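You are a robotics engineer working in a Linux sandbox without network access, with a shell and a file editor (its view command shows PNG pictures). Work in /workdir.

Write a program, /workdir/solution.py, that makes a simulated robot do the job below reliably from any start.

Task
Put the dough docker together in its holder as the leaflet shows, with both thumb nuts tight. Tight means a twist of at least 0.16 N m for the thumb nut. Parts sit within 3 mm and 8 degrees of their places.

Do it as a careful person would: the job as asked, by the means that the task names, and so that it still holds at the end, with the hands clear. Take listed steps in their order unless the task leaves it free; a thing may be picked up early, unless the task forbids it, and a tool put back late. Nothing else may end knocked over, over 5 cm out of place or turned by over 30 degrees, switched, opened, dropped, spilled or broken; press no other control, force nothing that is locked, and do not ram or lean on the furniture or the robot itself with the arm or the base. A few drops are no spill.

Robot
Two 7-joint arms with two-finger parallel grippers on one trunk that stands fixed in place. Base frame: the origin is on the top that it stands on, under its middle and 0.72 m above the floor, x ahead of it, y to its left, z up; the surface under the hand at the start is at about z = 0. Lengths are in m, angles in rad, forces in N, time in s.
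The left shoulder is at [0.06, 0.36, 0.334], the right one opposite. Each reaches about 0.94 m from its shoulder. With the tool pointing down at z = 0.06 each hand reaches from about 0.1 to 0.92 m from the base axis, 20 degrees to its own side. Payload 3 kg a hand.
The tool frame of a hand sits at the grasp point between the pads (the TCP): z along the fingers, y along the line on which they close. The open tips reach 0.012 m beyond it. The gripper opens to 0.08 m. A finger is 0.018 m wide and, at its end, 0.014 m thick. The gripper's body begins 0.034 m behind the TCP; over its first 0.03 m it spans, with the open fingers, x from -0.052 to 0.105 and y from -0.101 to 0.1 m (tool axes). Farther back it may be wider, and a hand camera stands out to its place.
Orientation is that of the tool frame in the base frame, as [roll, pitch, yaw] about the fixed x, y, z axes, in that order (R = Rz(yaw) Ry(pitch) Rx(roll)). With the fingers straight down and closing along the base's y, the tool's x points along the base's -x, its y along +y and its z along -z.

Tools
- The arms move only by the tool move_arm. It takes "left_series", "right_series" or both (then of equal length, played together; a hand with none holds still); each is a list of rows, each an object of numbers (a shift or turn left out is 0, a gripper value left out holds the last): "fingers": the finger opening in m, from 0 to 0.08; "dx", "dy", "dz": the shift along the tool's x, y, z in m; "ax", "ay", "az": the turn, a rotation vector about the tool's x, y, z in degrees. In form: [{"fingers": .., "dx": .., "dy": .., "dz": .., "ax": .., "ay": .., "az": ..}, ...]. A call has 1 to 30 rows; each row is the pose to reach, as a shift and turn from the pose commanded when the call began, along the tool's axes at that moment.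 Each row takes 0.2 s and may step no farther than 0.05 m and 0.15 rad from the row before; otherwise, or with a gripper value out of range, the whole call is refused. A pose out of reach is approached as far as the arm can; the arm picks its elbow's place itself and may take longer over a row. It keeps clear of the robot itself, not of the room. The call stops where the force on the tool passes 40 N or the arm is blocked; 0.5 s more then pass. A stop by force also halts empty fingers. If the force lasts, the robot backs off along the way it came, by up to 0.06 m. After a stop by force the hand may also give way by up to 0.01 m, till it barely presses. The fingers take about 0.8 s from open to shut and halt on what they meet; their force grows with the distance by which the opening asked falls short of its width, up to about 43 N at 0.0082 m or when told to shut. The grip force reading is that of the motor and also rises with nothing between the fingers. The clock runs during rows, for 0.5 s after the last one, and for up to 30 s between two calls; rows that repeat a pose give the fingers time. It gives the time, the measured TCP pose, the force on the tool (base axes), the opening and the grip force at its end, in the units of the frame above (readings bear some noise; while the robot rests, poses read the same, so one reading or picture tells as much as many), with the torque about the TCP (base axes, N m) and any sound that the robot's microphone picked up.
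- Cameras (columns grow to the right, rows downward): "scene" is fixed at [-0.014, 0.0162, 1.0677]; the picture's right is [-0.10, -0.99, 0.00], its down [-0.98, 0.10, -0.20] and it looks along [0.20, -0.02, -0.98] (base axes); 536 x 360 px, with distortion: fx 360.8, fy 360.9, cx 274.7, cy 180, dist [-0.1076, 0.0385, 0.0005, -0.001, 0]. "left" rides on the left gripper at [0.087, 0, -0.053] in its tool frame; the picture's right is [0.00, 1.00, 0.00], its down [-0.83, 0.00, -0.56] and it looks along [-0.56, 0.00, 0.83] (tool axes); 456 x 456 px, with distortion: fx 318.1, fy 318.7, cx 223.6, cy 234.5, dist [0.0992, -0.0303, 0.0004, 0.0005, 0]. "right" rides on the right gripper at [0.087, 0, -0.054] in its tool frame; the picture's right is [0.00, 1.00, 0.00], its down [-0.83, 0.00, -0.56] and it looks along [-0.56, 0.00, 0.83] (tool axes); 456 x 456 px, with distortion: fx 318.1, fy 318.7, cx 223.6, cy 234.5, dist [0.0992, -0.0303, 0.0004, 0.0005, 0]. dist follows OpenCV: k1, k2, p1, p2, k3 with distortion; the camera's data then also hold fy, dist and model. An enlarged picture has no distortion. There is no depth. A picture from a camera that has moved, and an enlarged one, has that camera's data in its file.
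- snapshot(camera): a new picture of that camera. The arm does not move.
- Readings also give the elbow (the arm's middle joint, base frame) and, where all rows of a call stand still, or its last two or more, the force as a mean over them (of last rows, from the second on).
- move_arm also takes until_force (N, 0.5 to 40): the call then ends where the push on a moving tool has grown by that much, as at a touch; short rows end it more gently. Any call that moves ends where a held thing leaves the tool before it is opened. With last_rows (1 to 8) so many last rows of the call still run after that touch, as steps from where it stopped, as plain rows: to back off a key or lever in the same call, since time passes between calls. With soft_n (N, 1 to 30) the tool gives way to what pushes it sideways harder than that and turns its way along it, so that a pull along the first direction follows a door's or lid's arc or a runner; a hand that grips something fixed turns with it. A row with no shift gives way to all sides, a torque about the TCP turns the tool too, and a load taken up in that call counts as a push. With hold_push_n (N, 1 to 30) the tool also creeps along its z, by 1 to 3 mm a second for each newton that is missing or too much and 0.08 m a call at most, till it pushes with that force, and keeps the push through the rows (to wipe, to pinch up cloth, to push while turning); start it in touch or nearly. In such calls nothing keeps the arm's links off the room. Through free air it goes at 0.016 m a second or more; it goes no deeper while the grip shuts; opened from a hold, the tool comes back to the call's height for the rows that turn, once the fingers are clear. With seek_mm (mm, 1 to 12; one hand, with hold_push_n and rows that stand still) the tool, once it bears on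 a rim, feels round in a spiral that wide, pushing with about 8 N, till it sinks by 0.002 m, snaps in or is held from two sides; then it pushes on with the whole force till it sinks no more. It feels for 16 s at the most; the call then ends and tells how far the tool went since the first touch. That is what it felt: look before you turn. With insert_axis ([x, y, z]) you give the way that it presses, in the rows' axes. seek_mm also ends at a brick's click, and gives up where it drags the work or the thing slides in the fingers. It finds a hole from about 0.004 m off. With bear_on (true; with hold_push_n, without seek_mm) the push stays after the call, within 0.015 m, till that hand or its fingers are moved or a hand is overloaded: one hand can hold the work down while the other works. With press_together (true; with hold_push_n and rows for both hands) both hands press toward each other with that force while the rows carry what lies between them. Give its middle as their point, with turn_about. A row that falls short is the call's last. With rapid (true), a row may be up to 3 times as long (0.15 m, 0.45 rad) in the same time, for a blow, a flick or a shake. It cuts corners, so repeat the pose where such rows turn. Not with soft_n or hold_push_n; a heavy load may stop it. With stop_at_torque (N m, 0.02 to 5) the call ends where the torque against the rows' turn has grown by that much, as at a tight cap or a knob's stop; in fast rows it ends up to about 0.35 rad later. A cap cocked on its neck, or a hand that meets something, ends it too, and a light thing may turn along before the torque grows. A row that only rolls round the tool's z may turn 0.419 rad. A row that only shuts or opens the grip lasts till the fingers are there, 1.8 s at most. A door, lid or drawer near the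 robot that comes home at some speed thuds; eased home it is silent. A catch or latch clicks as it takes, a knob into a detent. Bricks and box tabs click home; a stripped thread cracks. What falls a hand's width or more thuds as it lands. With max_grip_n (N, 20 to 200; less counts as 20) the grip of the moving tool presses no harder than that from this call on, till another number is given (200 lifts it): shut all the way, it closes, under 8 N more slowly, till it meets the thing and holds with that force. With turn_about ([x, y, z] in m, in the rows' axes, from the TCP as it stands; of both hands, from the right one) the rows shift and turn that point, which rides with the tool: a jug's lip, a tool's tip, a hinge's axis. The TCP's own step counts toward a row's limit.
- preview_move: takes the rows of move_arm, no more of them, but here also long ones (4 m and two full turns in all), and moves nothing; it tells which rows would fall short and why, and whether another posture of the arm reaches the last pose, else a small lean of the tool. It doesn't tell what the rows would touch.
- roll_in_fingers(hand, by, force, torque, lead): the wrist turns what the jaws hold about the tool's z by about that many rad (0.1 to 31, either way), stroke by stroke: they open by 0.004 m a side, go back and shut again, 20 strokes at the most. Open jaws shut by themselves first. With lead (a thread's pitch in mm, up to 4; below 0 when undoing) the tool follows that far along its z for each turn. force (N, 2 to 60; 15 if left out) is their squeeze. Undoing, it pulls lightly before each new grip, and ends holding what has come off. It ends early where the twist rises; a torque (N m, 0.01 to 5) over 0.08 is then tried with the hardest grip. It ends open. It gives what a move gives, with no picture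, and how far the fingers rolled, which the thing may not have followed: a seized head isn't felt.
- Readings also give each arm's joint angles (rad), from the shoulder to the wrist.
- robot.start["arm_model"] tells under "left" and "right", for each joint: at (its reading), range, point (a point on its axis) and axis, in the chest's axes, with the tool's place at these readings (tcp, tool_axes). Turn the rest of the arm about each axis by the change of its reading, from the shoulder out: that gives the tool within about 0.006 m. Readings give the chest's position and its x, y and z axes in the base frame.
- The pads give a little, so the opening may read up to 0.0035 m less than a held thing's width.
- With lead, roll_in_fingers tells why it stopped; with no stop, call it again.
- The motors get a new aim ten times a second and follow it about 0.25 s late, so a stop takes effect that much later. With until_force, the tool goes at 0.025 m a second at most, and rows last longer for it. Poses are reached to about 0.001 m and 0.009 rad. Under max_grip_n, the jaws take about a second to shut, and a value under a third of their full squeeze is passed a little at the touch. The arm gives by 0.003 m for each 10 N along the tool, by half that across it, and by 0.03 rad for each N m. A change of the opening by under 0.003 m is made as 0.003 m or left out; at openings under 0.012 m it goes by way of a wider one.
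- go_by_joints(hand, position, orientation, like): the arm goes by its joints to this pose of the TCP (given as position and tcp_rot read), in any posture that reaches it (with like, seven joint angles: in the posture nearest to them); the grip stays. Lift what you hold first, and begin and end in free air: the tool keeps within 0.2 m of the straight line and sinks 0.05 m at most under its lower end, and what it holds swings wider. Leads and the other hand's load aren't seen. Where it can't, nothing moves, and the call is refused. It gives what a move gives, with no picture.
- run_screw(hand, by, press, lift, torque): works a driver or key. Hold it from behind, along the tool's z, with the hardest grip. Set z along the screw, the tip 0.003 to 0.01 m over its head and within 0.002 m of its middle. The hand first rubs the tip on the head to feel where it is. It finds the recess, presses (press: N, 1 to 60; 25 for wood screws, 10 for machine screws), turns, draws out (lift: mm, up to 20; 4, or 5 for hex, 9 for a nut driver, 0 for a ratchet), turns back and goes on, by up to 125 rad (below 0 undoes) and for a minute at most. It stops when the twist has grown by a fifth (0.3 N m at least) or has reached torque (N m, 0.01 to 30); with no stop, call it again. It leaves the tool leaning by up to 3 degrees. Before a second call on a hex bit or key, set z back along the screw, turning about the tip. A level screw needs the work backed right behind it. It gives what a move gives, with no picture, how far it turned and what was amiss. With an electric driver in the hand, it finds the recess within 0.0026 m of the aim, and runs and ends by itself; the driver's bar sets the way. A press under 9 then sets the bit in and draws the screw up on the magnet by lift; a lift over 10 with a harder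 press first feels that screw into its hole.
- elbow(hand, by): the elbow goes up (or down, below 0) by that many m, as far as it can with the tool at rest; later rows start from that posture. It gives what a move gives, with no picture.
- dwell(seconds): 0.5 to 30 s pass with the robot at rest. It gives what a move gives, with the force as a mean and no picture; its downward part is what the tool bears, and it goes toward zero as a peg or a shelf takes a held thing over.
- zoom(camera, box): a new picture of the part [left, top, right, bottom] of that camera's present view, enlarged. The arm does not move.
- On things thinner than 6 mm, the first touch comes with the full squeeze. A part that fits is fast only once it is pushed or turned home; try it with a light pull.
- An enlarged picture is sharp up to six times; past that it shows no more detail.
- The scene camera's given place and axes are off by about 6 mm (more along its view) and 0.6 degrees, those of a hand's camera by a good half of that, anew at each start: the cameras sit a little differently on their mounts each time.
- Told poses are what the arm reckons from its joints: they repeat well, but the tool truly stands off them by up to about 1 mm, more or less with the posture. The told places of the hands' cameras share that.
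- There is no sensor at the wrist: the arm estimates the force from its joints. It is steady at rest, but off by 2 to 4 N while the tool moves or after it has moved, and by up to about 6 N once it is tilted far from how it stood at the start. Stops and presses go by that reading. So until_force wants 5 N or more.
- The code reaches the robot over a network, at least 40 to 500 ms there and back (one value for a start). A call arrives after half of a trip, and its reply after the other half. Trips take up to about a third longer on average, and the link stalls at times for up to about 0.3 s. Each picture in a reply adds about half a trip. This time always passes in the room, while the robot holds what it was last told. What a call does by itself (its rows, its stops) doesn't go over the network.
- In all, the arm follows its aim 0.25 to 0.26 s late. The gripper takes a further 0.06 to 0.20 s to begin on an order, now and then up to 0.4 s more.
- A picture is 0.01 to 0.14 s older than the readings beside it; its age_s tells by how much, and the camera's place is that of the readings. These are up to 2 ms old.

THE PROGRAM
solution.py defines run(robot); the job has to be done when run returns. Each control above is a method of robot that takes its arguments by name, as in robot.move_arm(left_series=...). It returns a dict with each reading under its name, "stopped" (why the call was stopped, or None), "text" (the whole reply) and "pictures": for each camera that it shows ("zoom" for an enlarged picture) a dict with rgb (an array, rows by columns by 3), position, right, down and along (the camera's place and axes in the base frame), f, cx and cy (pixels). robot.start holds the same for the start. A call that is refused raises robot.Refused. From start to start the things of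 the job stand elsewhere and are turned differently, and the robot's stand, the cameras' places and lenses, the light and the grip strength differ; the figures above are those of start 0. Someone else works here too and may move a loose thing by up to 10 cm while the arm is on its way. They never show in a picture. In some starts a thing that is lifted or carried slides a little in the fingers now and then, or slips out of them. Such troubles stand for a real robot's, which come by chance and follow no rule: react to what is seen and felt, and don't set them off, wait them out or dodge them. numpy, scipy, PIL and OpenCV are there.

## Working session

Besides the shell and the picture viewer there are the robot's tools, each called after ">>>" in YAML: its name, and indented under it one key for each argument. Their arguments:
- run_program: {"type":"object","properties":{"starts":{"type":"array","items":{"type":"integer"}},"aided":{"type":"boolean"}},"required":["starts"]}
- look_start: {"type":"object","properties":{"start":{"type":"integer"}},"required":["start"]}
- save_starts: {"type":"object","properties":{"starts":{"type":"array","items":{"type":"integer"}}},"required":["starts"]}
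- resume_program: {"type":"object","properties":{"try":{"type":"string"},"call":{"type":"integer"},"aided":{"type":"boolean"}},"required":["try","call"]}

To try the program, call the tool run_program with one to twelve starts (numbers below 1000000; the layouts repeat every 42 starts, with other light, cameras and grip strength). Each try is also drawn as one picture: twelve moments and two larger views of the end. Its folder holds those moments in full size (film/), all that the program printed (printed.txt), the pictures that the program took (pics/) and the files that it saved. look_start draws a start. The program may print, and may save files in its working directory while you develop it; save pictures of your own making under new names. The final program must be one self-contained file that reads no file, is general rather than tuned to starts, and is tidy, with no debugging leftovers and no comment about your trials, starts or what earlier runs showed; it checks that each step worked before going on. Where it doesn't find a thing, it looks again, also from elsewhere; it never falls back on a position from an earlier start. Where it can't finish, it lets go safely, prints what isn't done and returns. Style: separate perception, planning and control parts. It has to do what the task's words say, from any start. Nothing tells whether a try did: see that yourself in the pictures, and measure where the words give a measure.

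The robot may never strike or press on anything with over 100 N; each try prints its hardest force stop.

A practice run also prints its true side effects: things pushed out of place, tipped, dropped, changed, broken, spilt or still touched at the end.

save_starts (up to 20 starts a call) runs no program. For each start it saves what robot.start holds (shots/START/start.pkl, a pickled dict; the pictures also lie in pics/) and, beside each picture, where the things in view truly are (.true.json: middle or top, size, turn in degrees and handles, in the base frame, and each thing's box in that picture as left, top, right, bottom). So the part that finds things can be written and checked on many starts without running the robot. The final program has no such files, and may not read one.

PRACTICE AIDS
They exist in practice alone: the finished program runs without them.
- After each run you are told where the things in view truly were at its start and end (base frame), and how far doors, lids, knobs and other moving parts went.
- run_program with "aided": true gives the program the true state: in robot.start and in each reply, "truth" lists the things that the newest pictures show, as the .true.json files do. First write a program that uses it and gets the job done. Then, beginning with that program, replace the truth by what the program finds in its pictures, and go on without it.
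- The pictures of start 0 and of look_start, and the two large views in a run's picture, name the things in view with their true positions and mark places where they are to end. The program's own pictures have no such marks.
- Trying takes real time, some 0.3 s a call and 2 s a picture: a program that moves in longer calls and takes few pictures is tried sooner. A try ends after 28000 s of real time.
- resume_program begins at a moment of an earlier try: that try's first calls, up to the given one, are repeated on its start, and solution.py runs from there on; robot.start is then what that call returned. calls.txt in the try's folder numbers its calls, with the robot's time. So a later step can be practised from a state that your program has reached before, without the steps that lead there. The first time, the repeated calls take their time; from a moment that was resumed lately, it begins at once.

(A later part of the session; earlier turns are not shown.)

>>> run_program:
  starts: [56,57,58,59,60,61,62,63,64,65]

```text
start 56: the program ran to its end; ended at 2181 s after 1228 calls; force stops 0; side effects: none; picture: runs/038_start56/film.png
truly, at the start (base frame, m): brass collar middle [0.236, -0.124, 0.005], turned -113.0 degrees; pin wheel middle [0.32, -0.123, 0.005], turned -168.0 degrees; red spacer middle [0.435, -0.198, 0.005], turned 43.0 degrees; pin wheel middle [0.189, 0.186, 0.005], turned -162.0 degrees; red spacer middle [0.241, -0.271, 0.005], turned -42.0 degrees; pin wheel middle [0.355, 0.133, 0.005], turned 121.0 degrees; red spacer middle [0.18, 0.056, 0.005], turned 87.0 degrees; pin wheel middle [0.334, 0.23, 0.005], turned -126.0 degrees; red spacer middle [0.185, -0.179, 0.005], turned 68.0 degrees; pin wheel middle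 [0.549, -0.011, 0.005], turned -68.0 degrees; red spacer middle [0.395, -0.356, 0.005], turned -108.0 degrees; pin wheel middle [0.47, 0.177, 0.005], turned 86.0 degrees; brass collar middle [0.194, 0.106, 0.005], turned -69.0 degrees; side plate middle [0.332, -0.296, 0.005], turned -11.0 degrees; thumb nut middle [0.255, -0.339, 0.008], turned 80.0 degrees; thumb nut middle [0.408, -0.131, 0.008], turned 0.0 degrees
truly, at the end (base frame, m): pin wheel middle [0.28, -0.031, 0.108], turned 89.0 degrees; pin wheel middle [0.28, -0.031, 0.126], turned -105.0 degrees; brass collar middle [0.279, -0.031, 0.135], turned -37.0 degrees; side plate middle [0.305, -0.031, 0.148], turned 90.0 degrees; thumb nut middle [0.28, -0.03, 0.161], turned 54.0 degrees; thumb nut middle [0.332, -0.03, 0.161], turned -99.0 degrees; docker frame middle [0.373, -0.03, 0.086], turned -90.0 degrees; garlic jar middle [0.34, 0.32, 0.043], turned -88.0 degrees; oil cruet middle [0.425, 0.32, 0.063], turned -85.0 degrees
the spacer slipped out of the left hand
the wheel slipped out of the left hand
A nut is tight with 0.25 N m.
A nut is tight with 0.22 N m.

start 57: the program ran to its end; ended at 1219 s after 762 calls; force stops 0; side effects: none; picture: runs/038_start57/film.png
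truly, at the start (base frame, m): brass collar middle [0.082, -0.223, 0.005], turned -24.0 degrees; pin wheel middle [0.298, -0.036, 0.005], turned -102.0 degrees; red spacer middle [0.316, -0.301, 0.005], turned -41.0 degrees; red spacer middle [0.353, -0.468, 0.005], turned -45.0 degrees; red spacer middle [0.399, -0.416, 0.005], turned 142.0 degrees; pin wheel middle [0.272, 0.07, 0.005], turned 118.0 degrees; red spacer middle [0.393, -0.071, 0.005], turned 82.0 degrees; pin wheel middle [0.491, -0.048, 0.005], turned -62.0 degrees; pin wheel middle [0.449, 0.079, 0.005], turned -179.0 degrees; brass collar middle [0.411, -0.354, 0.005], turned 22.0 degrees; side plate middle [0.367, -0.251, 0.005], turned 87.0 degrees; thumb nut middle [0.27, -0.245, 0.008], turned -51.0 degrees; thumb nut middle [0.35, -0.352, 0.008], turned -161.0 degrees; docker frame middle [0.374, -0.13, 0.086], turned -90.0 degrees; docker leaflet middle [0.599, -0.338, 0.12], turned -90.0 degrees; oil cruet middle [0.425, 0.22, 0.063], turned -85.0 degrees
truly, at the end (base frame, m): brass collar middle [0.279, -0.129, 0.024], turned -19.0 degrees; pin wheel middle [0.28, -0.129, 0.032], turned -60.0 degrees; red spacer middle [0.28, -0.13, 0.042], turned -40.0 degrees; pin wheel middle [0.28, -0.13, 0.051], turned 102.0 degrees; red spacer middle [0.279, -0.129, 0.117], turned -29.0 degrees; pin wheel middle [0.28, -0.129, 0.07], turned 147.0 degrees; red spacer middle [0.279, -0.129, 0.098], turned 41.0 degrees; pin wheel middle [0.279, -0.129, 0.089], turned 165.0 degrees; red spacer middle [0.279, -0.129, 0.079], turned 89.0 degrees; pin wheel middle [0.28, -0.129, 0.108], turned 60.0 degrees; red spacer middle [0.28, -0.129, 0.061], turned -98.0 degrees; pin wheel middle [0.28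, -0.129, 0.126], turned -135.0 degrees; brass collar middle [0.28, -0.129, 0.135], turned -23.0 degrees; side plate middle [0.305, -0.129, 0.148], turned 90.0 degrees; thumb nut middle [0.332, -0.13, 0.161], turned -16.0 degrees; thumb nut middle [0.28, -0.129, 0.161], turned 173.0 degrees
truly, parts that move: left window handle turns from 0 (shut) to 90 (open) degrees: 0 at the start, 0 to 0 on the way, 0 at the end
A nut is tight with 0.22 N m.
A nut is tight with 0.19 N m.

start 58: the program ran to its end; ended at 1342 s after 815 calls; force stops 0; side effects: none; picture: runs/038_start58/film.png
truly, at the start (base frame, m): brass collar middle [0.339, -0.224, 0.005], turned 5.0 degrees; pin wheel middle [0.084, -0.06, 0.005], turned -95.0 degrees; red spacer middle [0.161, 0.002, 0.005], turned -168.0 degrees; pin wheel middle [0.085, 0.17, 0.005], turned 38.0 degrees; pin wheel middle [0.172, 0.065, 0.005], turned 103.0 degrees; red spacer middle [0.268, -0.266, 0.005], turned 16.0 degrees; pin wheel middle [0.207, 0.156, 0.005], turned -152.0 degrees; red spacer middle [0.456, -0.011, 0.005], turned 170.0 degrees; pin wheel middle [0.278, 0.04, 0.005], turned 169.0 degrees; red spacer middle [0.168, -0.165, 0.005], turned -98.0 degrees; pin wheel middle [0.578, 0.05, 0.005], turned 121.0 degrees; brass collar middle [0.312, -0.141, 0.005], turned 27.0 degrees; side plate middle [0.4, -0.306, 0.005], turned -176.0 degrees; thumb nut middle [0.077, -0.181, 0.008], turned -28.0 degrees; thumb nut middle [0.271, -0.2, 0.008], turned 133.0 degrees; docker leaflet middle [0.565, -0.339, 0.12], turned -90.0 degrees
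truly, at the end (base frame, m): pin wheel middle [0.229, -0.079, 0.126], turned 135.0 degrees; brass collar middle [0.229, -0.079, 0.135], turned 173.0 degrees; side plate middle [0.256, -0.079, 0.148], turned -91.0 degrees; thumb nut middle [0.23, -0.079, 0.161], turned -90.0 degrees; thumb nut middle [0.282, -0.08, 0.161], turned 151.0 degrees; docker frame middle [0.323, -0.08, 0.086], turned -90.0 degrees; garlic jar middle [0.29, 0.27, 0.043], turned -88.0 degrees; oil cruet middle [0.375, 0.27, 0.063], turned -85.0 degrees
the wheel slipped out of the left hand
the plate does not go on; trying again
the plate does not go on; trying again
A nut is tight with 0.25 N m.
A nut is tight with 0.30 N m.

start 59: the program ran to its end; ended at 1359 s after 768 calls; force stops 0; side effects: none; picture: runs/038_start59/film.png
truly, at the start (base frame, m): brass collar middle [0.112, 0.065, 0.005], turned 176.0 degrees; pin wheel middle [0.418, 0.277, 0.005], turned 76.0 degrees; red spacer middle [0.262, -0.071, 0.005], turned -143.0 degrees; pin wheel middle [0.274, 0.298, 0.005], turned 133.0 degrees; red spacer middle [0.34, -0.22, 0.005], turned 121.0 degrees; pin wheel middle [0.358, 0.184, 0.005], turned -97.0 degrees; red spacer middle [0.399, -0.128, 0.005], turned 35.0 degrees; pin wheel middle [0.529, 0.213, 0.005], turned 70.0 degrees; red spacer middle [0.451, -0.14, 0.005], turned -17.0 degrees; pin wheel middle [0.177, -0.012, 0.005], turned 147.0 degrees; red spacer middle [0.282, 0.173, 0.005], turned -145.0 degrees; brass collar middle [0.48, -0.038, 0.005], turned 137.0 degrees; side plate middle [0.362, -0.031, 0.005], turned 128.0 degrees; thumb nut middle [0.248, -0.124, 0.008], turned 46.0 degrees; docker leaflet middle [0.611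, -0.108, 0.12], turned -89.0 degrees; oil cruet middle [0.425, 0.42, 0.063], turned -85.0 degrees
truly, at the end (base frame, m): pin wheel middle [0.28, 0.071, 0.089], turned 45.0 degrees; pin wheel middle [0.28, 0.07, 0.126], turned 45.0 degrees; pin wheel middle [0.279, 0.071, 0.051], turned 136.0 degrees; pin wheel middle [0.28, 0.071, 0.108], turned 90.0 degrees; pin wheel middle [0.279, 0.071, 0.032], turned 90.0 degrees; pin wheel middle [0.28, 0.071, 0.07], turned -90.0 degrees; brass collar middle [0.28, 0.071, 0.135], turned 157.0 degrees; side plate middle [0.306, 0.071, 0.148], turned -90.0 degrees; thumb nut middle [0.279, 0.071, 0.161], turned 10.0 degrees; thumb nut middle [0.331, 0.07, 0.161], turned 21.0 degrees; docker frame middle [0.373, 0.07, 0.086], turned -90.0 degrees; docker leaflet middle [0.611, -0.108, 0.12], turned -89.0 degrees; chilli jar middle [0.255, 0.42, 0.043], turned -92.0 degrees; garlic jar middle [0.34, 0.42, 0.043], turned -88.0 degrees; oil cruet middle [0.425, 0.42, 0.063], turned -85.0 degrees
A nut is tight with 0.20 N m.
A nut is tight with 0.26 N m.

start 60: the program ran to its end; ended at 960 s after 741 calls; force stops 0; side effects: none; picture: runs/038_start60/film.png
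truly, at the start (base frame, m): brass collar middle [0.321, -0.028, 0.005], turned 140.0 degrees; pin wheel middle [0.294, 0.182, 0.005], turned 134.0 degrees; red spacer middle [0.443, -0.094, 0.005], turned -22.0 degrees; pin wheel middle [0.253, 0.299, 0.005], turned 168.0 degrees; red spacer middle [0.335, 0.255, 0.005], turned 154.0 degrees; pin wheel middle [0.088, 0.111, 0.005], turned 95.0 degrees; red spacer middle [0.096, -0.014, 0.005], turned -83.0 degrees; pin wheel middle [0.42, 0.284, 0.005], turned 157.0 degrees; red spacer middle [0.255, -0.02, 0.005], turned -34.0 degrees; pin wheel middle [0.524, 0.237, 0.005], turned -95.0 degrees; red spacer middle [0.467, -0.21, 0.005], turned -42.0 degrees; pin wheel middle [0.185, 0.145, 0.005], turned -35.0 degrees; brass collar middle [0.447, 0.174, 0.005], turned 113.0 degrees; side plate middle [0.234, -0.256, 0.005], turned 44.0 degrees; thumb nut middle [0.243, -0.148, 0.008], turned -151.0 degrees; thumb nut middle [0.404, -0.167, 0.008], turned -159.0 degrees
truly, at the end (base frame, m): pin wheel middle [0.281, 0.07, 0.032], turned 59.0 degrees; pin wheel middle [0.28, 0.07, 0.089], turned 45.0 degrees; pin wheel middle [0.281, 0.07, 0.07], turned 90.0 degrees; pin wheel middle [0.28, 0.07, 0.108], turned -179.0 degrees; pin wheel middle [0.281, 0.07, 0.126], turned -105.0 degrees; pin wheel middle [0.281, 0.07, 0.051], turned -15.0 degrees; brass collar middle [0.281, 0.07, 0.135], turned -156.0 degrees; side plate middle [0.306, 0.071, 0.148], turned 90.0 degrees; thumb nut middle [0.333, 0.07, 0.161], turned -174.0 degrees; thumb nut middle [0.281, 0.07, 0.161], turned 177.0 degrees; docker frame middle [0.374, 0.07, 0.086], turned -90.0 degrees; chilli jar middle [0.255, 0.42, 0.043], turned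 -92.0 degrees; garlic jar middle [0.34, 0.42, 0.043], turned -88.0 degrees; oil cruet middle [0.425, 0.42, 0.063], turned -85.0 degrees; docker leaflet middle [0.625, -0.129, 0.12], turned -89.0 degrees
A nut is tight with 0.19 N m.
A nut is tight with 0.19 N m.

start 61: the program ran to its end; ended at 1264 s after 714 calls; force stops 0; side effects: none; picture: runs/038_start61/film.png
truly, at the start (base frame, m): brass collar middle [0.423, -0.227, 0.005], turned -85.0 degrees; pin wheel middle [0.338, -0.038, 0.005], turned 177.0 degrees; red spacer middle [0.339, -0.16, 0.005], turned 110.0 degrees; pin wheel middle [0.227, 0.289, 0.005], turned -73.0 degrees; red spacer middle [0.41, -0.01, 0.005], turned -34.0 degrees; pin wheel middle [0.465, 0.183, 0.005], turned 98.0 degrees; red spacer middle [0.063, -0.078, 0.005], turned 180.0 degrees; pin wheel middle [0.149, 0.079, 0.005], turned -108.0 degrees; red spacer middle [0.403, -0.135, 0.005], turned -56.0 degrees; pin wheel middle [0.304, 0.188, 0.005], turned 27.0 degrees; red spacer middle [0.123, -0.05, 0.005], turned 15.0 degrees; pin wheel middle [0.249, -0.012, 0.005], turned -74.0 degrees; brass collar middle [0.372, 0.26, 0.005], turned 155.0 degrees; side plate middle [0.352, -0.262, 0.005], turned -151.0 degrees; thumb nut middle [0.272, -0.208, 0.008], turned -114.0 degrees; thumb nut middle [0.452, -0.081, 0.008], turned -95.0 degrees
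truly, at the end (base frame, m): brass collar middle [0.279, 0.07, 0.135], turned -85.0 degrees; pin wheel middle [0.279, 0.071, 0.07], turned 90.0 degrees; pin wheel middle [0.279, 0.07, 0.126], turned 165.0 degrees; pin wheel middle [0.279, 0.07, 0.108], turned 179.0 degrees; pin wheel middle [0.279, 0.071, 0.089], turned -105.0 degrees; pin wheel middle [0.279, 0.071, 0.051], turned -44.0 degrees; pin wheel middle [0.279, 0.07, 0.032], turned -148.0 degrees; brass collar middle [0.279, 0.07, 0.024], turned 159.0 degrees; side plate middle [0.304, 0.071, 0.148], turned -90.0 degrees; thumb nut middle [0.279, 0.071, 0.161], turned -143.0 degrees; thumb nut middle [0.331, 0.07, 0.161], turned -110.0 degrees; docker frame middle [0.373, 0.07, 0.086], turned -90.0 degrees; chilli jar middle [0.255, 0.42, 0.043], turned -92.0 degrees; garlic jar middle [0.34, 0.42, 0.043], turned -88.0 degrees; docker leaflet middle [0.589, -0.163, 0.12], turned -90.0 degrees; oil cruet middle [0.425, 0.42, 0.063], turned -85.0 degrees
A nut is tight with 0.32 N m.
A nut is tight with 0.35 N m.

start 62: the program ran to its end; ended at 1315 s after 782 calls; force stops 0; side effects: none; picture: runs/038_start62/film.png
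truly, at the start (base frame, m): brass collar middle [0.342, -0.248, 0.005], turned -15.0 degrees; pin wheel middle [0.147, -0.008, 0.005], turned -100.0 degrees; red spacer middle [0.014, -0.189, 0.005], turned -93.0 degrees; pin wheel middle [0.217, 0.185, 0.005], turned 4.0 degrees; red spacer middle [0.426, -0.231, 0.005], turned 40.0 degrees; pin wheel middle [0.249, 0.06, 0.005], turned 101.0 degrees; red spacer middle [0.266, -0.207, 0.005], turned -86.0 degrees; pin wheel middle [0.118, 0.094, 0.005], turned 31.0 degrees; pin wheel middle [0.416, 0.039, 0.005], turned -66.0 degrees; red spacer middle [0.28, -0.348, 0.005], turned -123.0 degrees; pin wheel middle [0.342, 0.135, 0.005], turned -92.0 degrees; side plate middle [0.339, -0.173, 0.005], turned 90.0 degrees; thumb nut middle [0.221, -0.214, 0.008], turned -68.0 degrees; thumb nut middle [0.495, -0.04, 0.008], turned -64.0 degrees; docker leaflet middle [0.576, -0.336, 0.12], turned -89.0 degrees; left window handle middle [0.729, -0.558, 0.607], turned to 0.0 degrees (shut 0.0, open 90.0)
truly, at the end (base frame, m): brass collar middle [0.23, -0.079, 0.135], turned -22.0 degrees; pin wheel middle [0.229, -0.079, 0.032], turned 60.0 degrees; pin wheel middle [0.23, -0.079, 0.126], turned -45.0 degrees; pin wheel middle [0.23, -0.079, 0.051], turned 165.0 degrees; pin wheel middle [0.229, -0.079, 0.07], turned 60.0 degrees; pin wheel middle [0.23, -0.08, 0.089], turned -106.0 degrees; pin wheel middle [0.23, -0.079, 0.108], turned -60.0 degrees; side plate middle [0.255, -0.079, 0.148], turned 90.0 degrees; thumb nut middle [0.281, -0.08, 0.161], turned 38.0 degrees; thumb nut middle [0.229, -0.079, 0.161], turned 15.0 degrees; docker frame middle [0.323, -0.08, 0.086], turned -90.0 degrees
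truly, parts that move: left window handle turns from 0 (shut) to 90 (open) degrees: 0 at the start, 0 to 0 on the way, 0 at the end
the nut does not go on; trying again
A nut is tight with 0.22 N m.
A nut is tight with 0.27 N m.

start 63: the program ran to its end; ended at 1159 s after 756 calls; force stops 0; side effects: none; picture: runs/038_start63/film.png
truly, at the start (base frame, m): brass collar middle [0.374, 0.114, 0.005], turned -132.0 degrees; pin wheel middle [0.302, 0.147, 0.005], turned -88.0 degrees; red spacer middle [0.28, -0.051, 0.005], turned 94.0 degrees; pin wheel middle [0.191, 0.089, 0.005], turned -106.0 degrees; red spacer middle [0.268, -0.239, 0.005], turned 61.0 degrees; pin wheel middle [0.011, 0.195, 0.005], turned -55.0 degrees; red spacer middle [0.245, -0.124, 0.005], turned -78.0 degrees; pin wheel middle [0.497, 0.214, 0.005], turned -44.0 degrees; red spacer middle [0.368, -0.174, 0.005], turned -141.0 degrees; pin wheel middle [0.493, 0.095, 0.005], turned 154.0 degrees; brass collar middle [0.265, -0.17, 0.005], turned 30.0 degrees; side plate middle [0.064, -0.211, 0.005], turned 179.0 degrees; thumb nut middle [0.177, -0.049, 0.008], turned -156.0 degrees; docker leaflet middle [0.526, -0.274, 0.12], turned -86.0 degrees; oil cruet middle [0.375, 0.37, 0.063], turned -85.0 degrees; vinegar cruet middle [0.375, 0.455, 0.063], turned -94.0 degrees
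truly, at the end (base frame, m): pin wheel middle [0.23, 0.02, 0.051], turned -135.0 degrees; pin wheel middle [0.23, 0.021, 0.032], turned 149.0 degrees; pin wheel middle [0.229, 0.021, 0.108], turned 0.0 degrees; pin wheel middle [0.23, 0.021, 0.126], turned -46.0 degrees; pin wheel middle [0.229, 0.021, 0.07], turned -121.0 degrees; pin wheel middle [0.23, 0.021, 0.089], turned 135.0 degrees; brass collar middle [0.23, 0.021, 0.135], turned 19.0 degrees; side plate middle [0.256, 0.02, 0.148], turned 90.0 degrees; thumb nut middle [0.23, 0.021, 0.161], turned -22.0 degrees; thumb nut middle [0.282, 0.02, 0.161], turned -100.0 degrees; docker frame middle [0.323, 0.02, 0.086], turned -90.0 degrees; chilli jar middle [0.205, 0.37, 0.043], turned -92.0 degrees; garlic jar middle [0.29, 0.37, 0.043], turned -88.0 degrees; oil cruet middle [0.375, 0.37, 0.063], turned -85.0 degrees
A nut is tight with 0.24 N m.
A nut is tight with 0.23 N m.

start 64: the program ran to its end; ended at 1248 s after 742 calls; force stops 0; side effects: none; picture: runs/038_start64/film.png
truly, at the start (base frame, m): brass collar middle [0.385, -0.151, 0.005], turned 10.0 degrees; pin wheel middle [0.25, -0.2, 0.005], turned -156.0 degrees; red spacer middle [0.142, 0.141, 0.005], turned -50.0 degrees; pin wheel middle [0.175, 0.236, 0.005], turned -179.0 degrees; red spacer middle [0.251, -0.27, 0.005], turned 122.0 degrees; pin wheel middle [0.272, 0.086, 0.005], turned 142.0 degrees; red spacer middle [0.185, -0.274, 0.005], turned -150.0 degrees; pin wheel middle [0.556, 0.229, 0.005], turned -148.0 degrees; red spacer middle [0.333, -0.218, 0.005], turned -177.0 degrees; pin wheel middle [0.427, 0.139, 0.005], turned -174.0 degrees; red spacer middle [0.391, -0.296,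 0.005], turned 78.0 degrees; pin wheel middle [0.537, 0.116, 0.005], turned 93.0 degrees; brass collar middle [0.252, -0.109, 0.005], turned -59.0 degrees; side plate middle [0.415, -0.202, 0.005], turned -85.0 degrees; thumb nut middle [0.449, -0.101, 0.008], turned 73.0 degrees; thumb nut middle [0.122, -0.038, 0.008], turned -90.0 degrees
truly, at the end (base frame, m): brass collar middle [0.28, -0.029, 0.135], turned -51.0 degrees; pin wheel middle [0.28, -0.03, 0.051], turned -166.0 degrees; red spacer middle [0.28, -0.029, 0.061], turned -51.0 degrees; pin wheel middle [0.28, -0.029, 0.089], turned 75.0 degrees; red spacer middle [0.28, -0.03, 0.079], turned -112.0 degrees; pin wheel middle [0.281, -0.029, 0.032], turned 179.0 degrees; red spacer middle [0.28, -0.029, 0.098], turned -121.0 degrees; pin wheel middle [0.28, -0.029, 0.126], turned -136.0 degrees; pin wheel middle [0.28, -0.029, 0.07], turned -150.0 degrees; red spacer middle [0.28, -0.029, 0.117], turned 77.0 degrees; pin wheel middle [0.28, -0.029, 0.108], turned 119.0 degrees; brass collar middle [0.281, -0.029, 0.024], turned -91.0 degrees; side plate middle [0.307, -0.03, 0.148], turned -90.0 degrees; thumb nut middle [0.28, -0.029, 0.161], turned -90.0 degrees; thumb nut middle [0.332, -0.03, 0.161], turned -125.0 degrees; docker frame middle [0.374, -0.03, 0.086], turned -90.0 degrees
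A nut is tight with 0.22 N m.
A nut is tight with 0.32 N m.

start 65: the program ran to its end; ended at 1046 s after 740 calls; force stops 0; side effects: none; picture: runs/038_start65/film.png
truly, at the start (base frame, m): brass collar middle [0.242, -0.221, 0.005], turned -75.0 degrees; pin wheel middle [0.334, -0.123, 0.005], turned -114.0 degrees; red spacer middle [0.148, 0.219, 0.005], turned -53.0 degrees; pin wheel middle [0.276, 0.164, 0.005], turned 136.0 degrees; red spacer middle [0.195, -0.129, 0.005], turned 178.0 degrees; pin wheel middle [0.37, 0.061, 0.005], turned 110.0 degrees; red spacer middle [0.43, -0.115, 0.005], turned 102.0 degrees; pin wheel middle [0.166, 0.073, 0.005], turned -51.0 degrees; red spacer middle [0.402, -0.357, 0.005], turned 10.0 degrees; pin wheel middle [0.592, 0.058, 0.005], turned -132.0 degrees; red spacer middle [0.254, 0.074, 0.005], turned 54.0 degrees; pin wheel middle [0.407, 0.156, 0.005], turned -169.0 degrees; brass collar middle [0.485, -0.147, 0.005], turned -131.0 degrees; side plate middle [0.459, -0.274, 0.005], turned -165.0 degrees; thumb nut middle [0.301, -0.24, 0.008], turned -81.0 degrees; thumb nut middle [0.451, 0.084, 0.008], turned 62.0 degrees
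truly, at the end (base frame, m): brass collar middle [0.28, -0.03, 0.024], turned -66.0 degrees; pin wheel middle [0.28, -0.03, 0.032], turned 150.0 degrees; red spacer middle [0.28, -0.03, 0.098], turned -158.0 degrees; pin wheel middle [0.28, -0.03, 0.07], turned 149.0 degrees; red spacer middle [0.279, -0.03, 0.061], turned 177.0 degrees; pin wheel middle [0.279, -0.03, 0.108], turned 150.0 degrees; red spacer middle [0.279, -0.03, 0.079], turned -23.0 degrees; pin wheel middle [0.279, -0.03, 0.051], turned -45.0 degrees; red spacer middle [0.28, -0.03, 0.117], turned 11.0 degrees; pin wheel middle [0.28, -0.03, 0.126], turned 106.0 degrees; red spacer middle [0.28, -0.03, 0.042], turned -22.0 degrees; pin wheel middle [0.279, -0.03, 0.089], turned -165.0 degrees; brass collar middle [0.28, -0.03, 0.135], turned -112.0 degrees; side plate middle [0.306, -0.029, 0.148], turned -90.0 degrees; thumb nut middle [0.28, -0.03, 0.161], turned -108.0 degrees; thumb nut middle [0.332, -0.03, 0.161], turned 96.0 degrees
the wheel slipped out of the left hand
A nut is tight with 0.26 N m.
A nut is tight with 0.22 N m.
```

```bash
cd /workdir; cp -r src src_bak_1130; f(){ sed 's/ q \[[^]]*\]//' | cut -c1-${1:-190}; }; grep -n "<< best_way\|>> put_on\|>> put_down\|>> slide\|>> search\|REFUSED\|news\|STRAY\|left the tool" runs/038_start56/dev.log | f 170 | head -90
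```

```text
85: 108.5 >> put_on ['collar', 0, 0.0]
87: 108.5 << best_way collar [236.4, -125.1, 9.0] y-0.1 l0.0 -> left [236.4, -125.1, 13.5] h15.0 t0.0 o37 w25 cost 0.02 None
120: 175.3 >> put_on ['wheel', 0, 0.0]
122: 175.3 << best_way wheel [320.5, -124.1, 9.0] y11.4 l0.0 -> right [320.5, -124.1, 13.5] h86.4 t0.0 o69 w57 cost 0.94 None
161: 224.8 >> put_on ['spacer', 0, 0.0]
163: 224.8 << best_way spacer [181.7, 54.8, 10.0] y0.0 l0.0 -> right [181.7, 54.8, 13.5] h-30.0 t0.0 o34 w22 cost 0.14 None
198: 257.7 >> put_on ['wheel', 0, 0.2617993877991494]
200: 257.7 << best_way wheel [355.9, 132.3, 9.0] y1.3 l0.0 -> right [355.9, 132.3, 13.5] h-13.7 t0.0 o69 w57 cost 0.14 None
233: 288.3 >> put_on ['spacer', 0, 0.0]
235: 288.3 << best_way spacer [185.4, -180.1, 10.0] y-0.0 l0.0 -> left [187.3, -180.1, 15.3] h-0.0 t14.0 o34 w22 cost 0.46 None
248: 320.6 news [('spacer', 1.05, '[145.5, -236.5, 10.0] y-0.2 l0.0')] gone []
250: 320.6 << best_way spacer [435.4, -199.9, 10.0] y-0.0 l0.0 -> right [435.4, -199.9, 13.5] h-0.0 t0.0 o34 w22 cost 0.09 None
291: 369.5 >> put_on ['wheel', 0, 0.0]
293: 369.5 << best_way wheel [189.0, 185.1, 9.0] y18.0 l0.0 -> right [189.0, 185.1, 13.5] h3.0 t0.0 o69 w57 cost 0.09 None
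328: 407.1 >> put_on ['spacer', 0, 0.0]
330: 407.1 << best_way spacer [241.3, -271.9, 10.0] y0.0 l0.0 -> left [241.3, -271.9, 13.5] h-120.0 t0.0 o34 w22 cost 0.50 None
368: 455.8 >> put_on ['wheel', 0, 0.2617993877991494]
370: 455.8 << best_way wheel [335.0, 229.2, 9.0] y24.0 l0.0 -> right [335.0, 229.2, 13.5] h69.0 t0.0 o69 w57 cost 1.21 None
411: 506.7 >> put_on ['spacer', 0, 0.0]
413: 506.7 << best_way spacer [147.3, -235.1, 10.0] y-0.1 l0.0 -> left [149.7, -232.7, 16.2] h-135.0 t-25.0 o34 w22 cost 1.38 None
426: 540.8 >> put_down []
430: 553.5 #304 move l [163.5, -142.6, 280.0] h119.9 t-23.7 w0.7 F [1.1, 1.6, -1.8] Mz -0.12  stopped in row 8 (left hand): the held thing left the tool; the commanded po
432: 555.1 >> search ['spacer']
450: 604.4 news [('spacer', 0.59, '[64.9, -129.9, 10.0] y-0.0 l0.0')] gone []
465: 640.0 STRAY spacer [350, 354, 358] spot [0.067, -0.126, 0.012] -> 0.77 [0.064, -0.125, 0.013] lean 89 truth []
468: 640.0 << best_way spacer ASTRAY [65.0, -120.5, 12.6] y-10.9 l89.2 -> left [66.8, -126.1, 28.3] h-15.0 t48.0 o0 w0 cost 0.03 [ 0.03927471 -0.00758271 -0.003     ]
477: 670.3 >> slide []
485: 687.8 >> search ['spacer']
503: 732.8 news [('spacer', 0.58, '[64.9, -128.7, 10.0] y-0.0 l0.0')] gone []
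518: 767.0 STRAY spacer [418, 422, 426] spot [0.067, -0.126, 0.012] -> 0.77 [0.064, -0.125, 0.013] lean 89 truth []
521: 767.0 << best_way spacer ASTRAY [65.0, -120.4, 13.1] y-11.6 l89.4 -> left [62.2, -124.8, 28.9] h165.0 t-30.0 o0 w0 cost 0.63 [ 0.039178   -0.00806749 -0.003     ]
530: 797.8 >> slide []
538: 814.6 >> search ['spacer']
556: 863.4 news [('spacer', 0.6, '[72.7, -131.9, 10.0] y-0.0 l0.0')] gone []
571: 900.3 STRAY spacer [486, 490, 494] spot [0.075, -0.128, 0.012] -> 0.76 [0.074, -0.128, 0.011] lean 89 truth []
574: 900.3 << best_way spacer ASTRAY [74.8, -122.6, 11.0] y-11.9 l89.4 -> left [72.8, -127.5, 26.9] h-0.0 t33.0 o0 w0 cost 0.23 [ 0.03914424 -0.00822975 -0.003     ]
583: 930.0 >> slide []
591: 947.6 >> search ['spacer']
609: 992.2 news [('spacer', 0.61, '[80.3, -133.5, 10.0] y-0.0 l0.0')] gone []
613: 999.9 news [] gone []
624:1025.7 STRAY spacer [554, 558, 561] spot [0.083, -0.129, 0.012] -> 0.77 [0.08, -0.129, 0.013] lean 89 truth []
627:1025.7 << best_way spacer ASTRAY [80.7, -124.0, 13.1] y-13.1 l89.4 -> left [82.4, -129.6, 28.7] h-15.0 t48.0 o0 w0 cost 0.02 [ 0.03896258 -0.0090508  -0.003     ]
635:1056.7 >> slide []
643:1074.5 >> search ['spacer']
661:1119.5 news [('spacer', 0.61, '[82.6, -134.0, 10.0] y-0.1 l0.0')] gone []
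673:1150.6 STRAY spacer [619, 622, 625] spot [0.085, -0.13, 0.012] -> 0.76 [0.082, -0.129, 0.013] lean 89 truth []
676:1150.6 << best_way spacer ASTRAY [83.3, -124.5, 12.6] y-15.5 l89.4 -> left [80.2, -128.8, 28.5] h165.0 t-30.0 o0 w0 cost 0.18 [ 0.03855094 -0.0106689  -0.003     ]
684:1182.2 >> slide []
692:1199.0 >> search ['spacer']
710:1248.7 news [('spacer', 0.59, '[90.2, -135.8, 10.0] y-0.1 l0.0')] gone []
722:1280.5 STRAY spacer [683, 686, 689] spot [0.093, -0.132, 0.012] -> 0.77 [0.089, -0.131, 0.013] lean 89 truth []
725:1280.5 << best_way spacer ASTRAY [90.5, -126.5, 12.6] y-15.0 l89.4 -> left [107.8, -77.2, 16.7] h135.0 t-25.0 o80 w80 cost 0.70 [ 0.06011373 -0.06009442  0.        ]
733:1312.1 >> slide []
742:1329.5 >> search ['spacer']
760:1378.8 news [('spacer', 0.42, '[145.4, -190.2, 10.0] y0.0 l0.0')] gone []
770:1404.6 STRAY spacer [748, 750, 752] spot [0.147, -0.185, 0.012] -> 0.77 [0.146, -0.186, 0.01] lean 90 truth []
773:1404.6 << best_way spacer ASTRAY [144.9, -180.7, 10.5] y10.4 l89.5 -> right [145.5, -182.4, 18.2] h95.0 t48.0 o34 w22 cost 2.57 None
779:1424.2 >> put_down []
789:1446.4 << best_way spacer [328.1, 117.2, 10.0] y138.5 l0.0 -> right [329.8, 118.1, 15.3] h30.0 t14.0 o34 w22 cost 0.48 None
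821:1480.8 >> put_on ['wheel', 0, 0.0]
823:1480.8 << best_way wheel [551.0, -12.5, 9.0] y22.0 l0.0 -> right [551.0, -12.5, 13.5] h-143.0 t0.0 o69 w57 cost 0.91 None
856:1521.0 >> put_on ['spacer', 0, 0.0]
858:1521.0 << best_way spacer [397.1, -357.3, 10.0] y0.0 l0.0 -> right [399.1, -357.3, 15.3] h-0.0 t14.0 o34 w22 cost 0.56 None
893:1557.1 >> put_on ['wheel', 0, 0.2617993877991494]
895:1557.1 << best_way wheel [471.6, 175.6, 9.0] y25.9 l0.0 -> left [471.6, 175.6, 13.5] h-19.1 t0.0 o69 w57 cost 0.02 None
908:1591.5 #841 go_b l [403.3, 51.4, 279.9] h-8.6 t-0.5 w33.2 F [3.1, 1.3, -0.7] Mz -0.24  stopped (left hand): the held thing left the tool; the commanded pose is now th
910:1593.1 news [('wheel', 0.99, '[398.3, 104.6, 9.0] y-0.2 l0.0')] gone []
912:1593.1 << best_way wheel [398.3, 104.6, 9.0] y-0.2 l0.0 -> left [398.3, 104.6, 13.5] h-45.2 t0.0 o69 w57 cost 0.06 None
947:1625.4 >> put_on ['collar', 0, 0.0]
949:1625.4 << best_way collar [194.9, 104.0, 9.0] y-0.2 l0.0 -> right [194.9, 104.0, 13.5] h-30.0 t0.0 o37 w25 cost 0.41 None
990:1674.6 >> put_on ['plate', 0, 0.0]
992:1674.6 << best_way plate [332.6, -297.6, 9.0] y79.5 l0.0 -> left [332.6, -297.6, 13.5] h-100.5 t0.0 o40 w28 cost 0.43 None
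1025:1721.5 >> put_on ['nut', 1]
1027:1721.5 << best_way nut [407.0, -130.4, 16.0] y0.0 l0.0 -> right [407.0, -130.4, 17.0] h75.0 t0.0 o38 w26 cost 0.15 None
1252:1949.1 >> put_on ['nut', 0]
1254:1949.1 << best_way nut [256.1, -337.7, 16.0] y0.1 l0.0 -> right [261.7, -337.7, 19.9] h-0.0 t44.0 o38 w26 cost 1.46 None
1261:1973.5 >> put_down []
1270:1991.9 << best_way nut [292.3, -199.9, 16.0] y-3.8 l0.0 -> left [292.3, -199.9, 17.0] h-0.0 t0.0 o38 w26 cost 0.11 None
```

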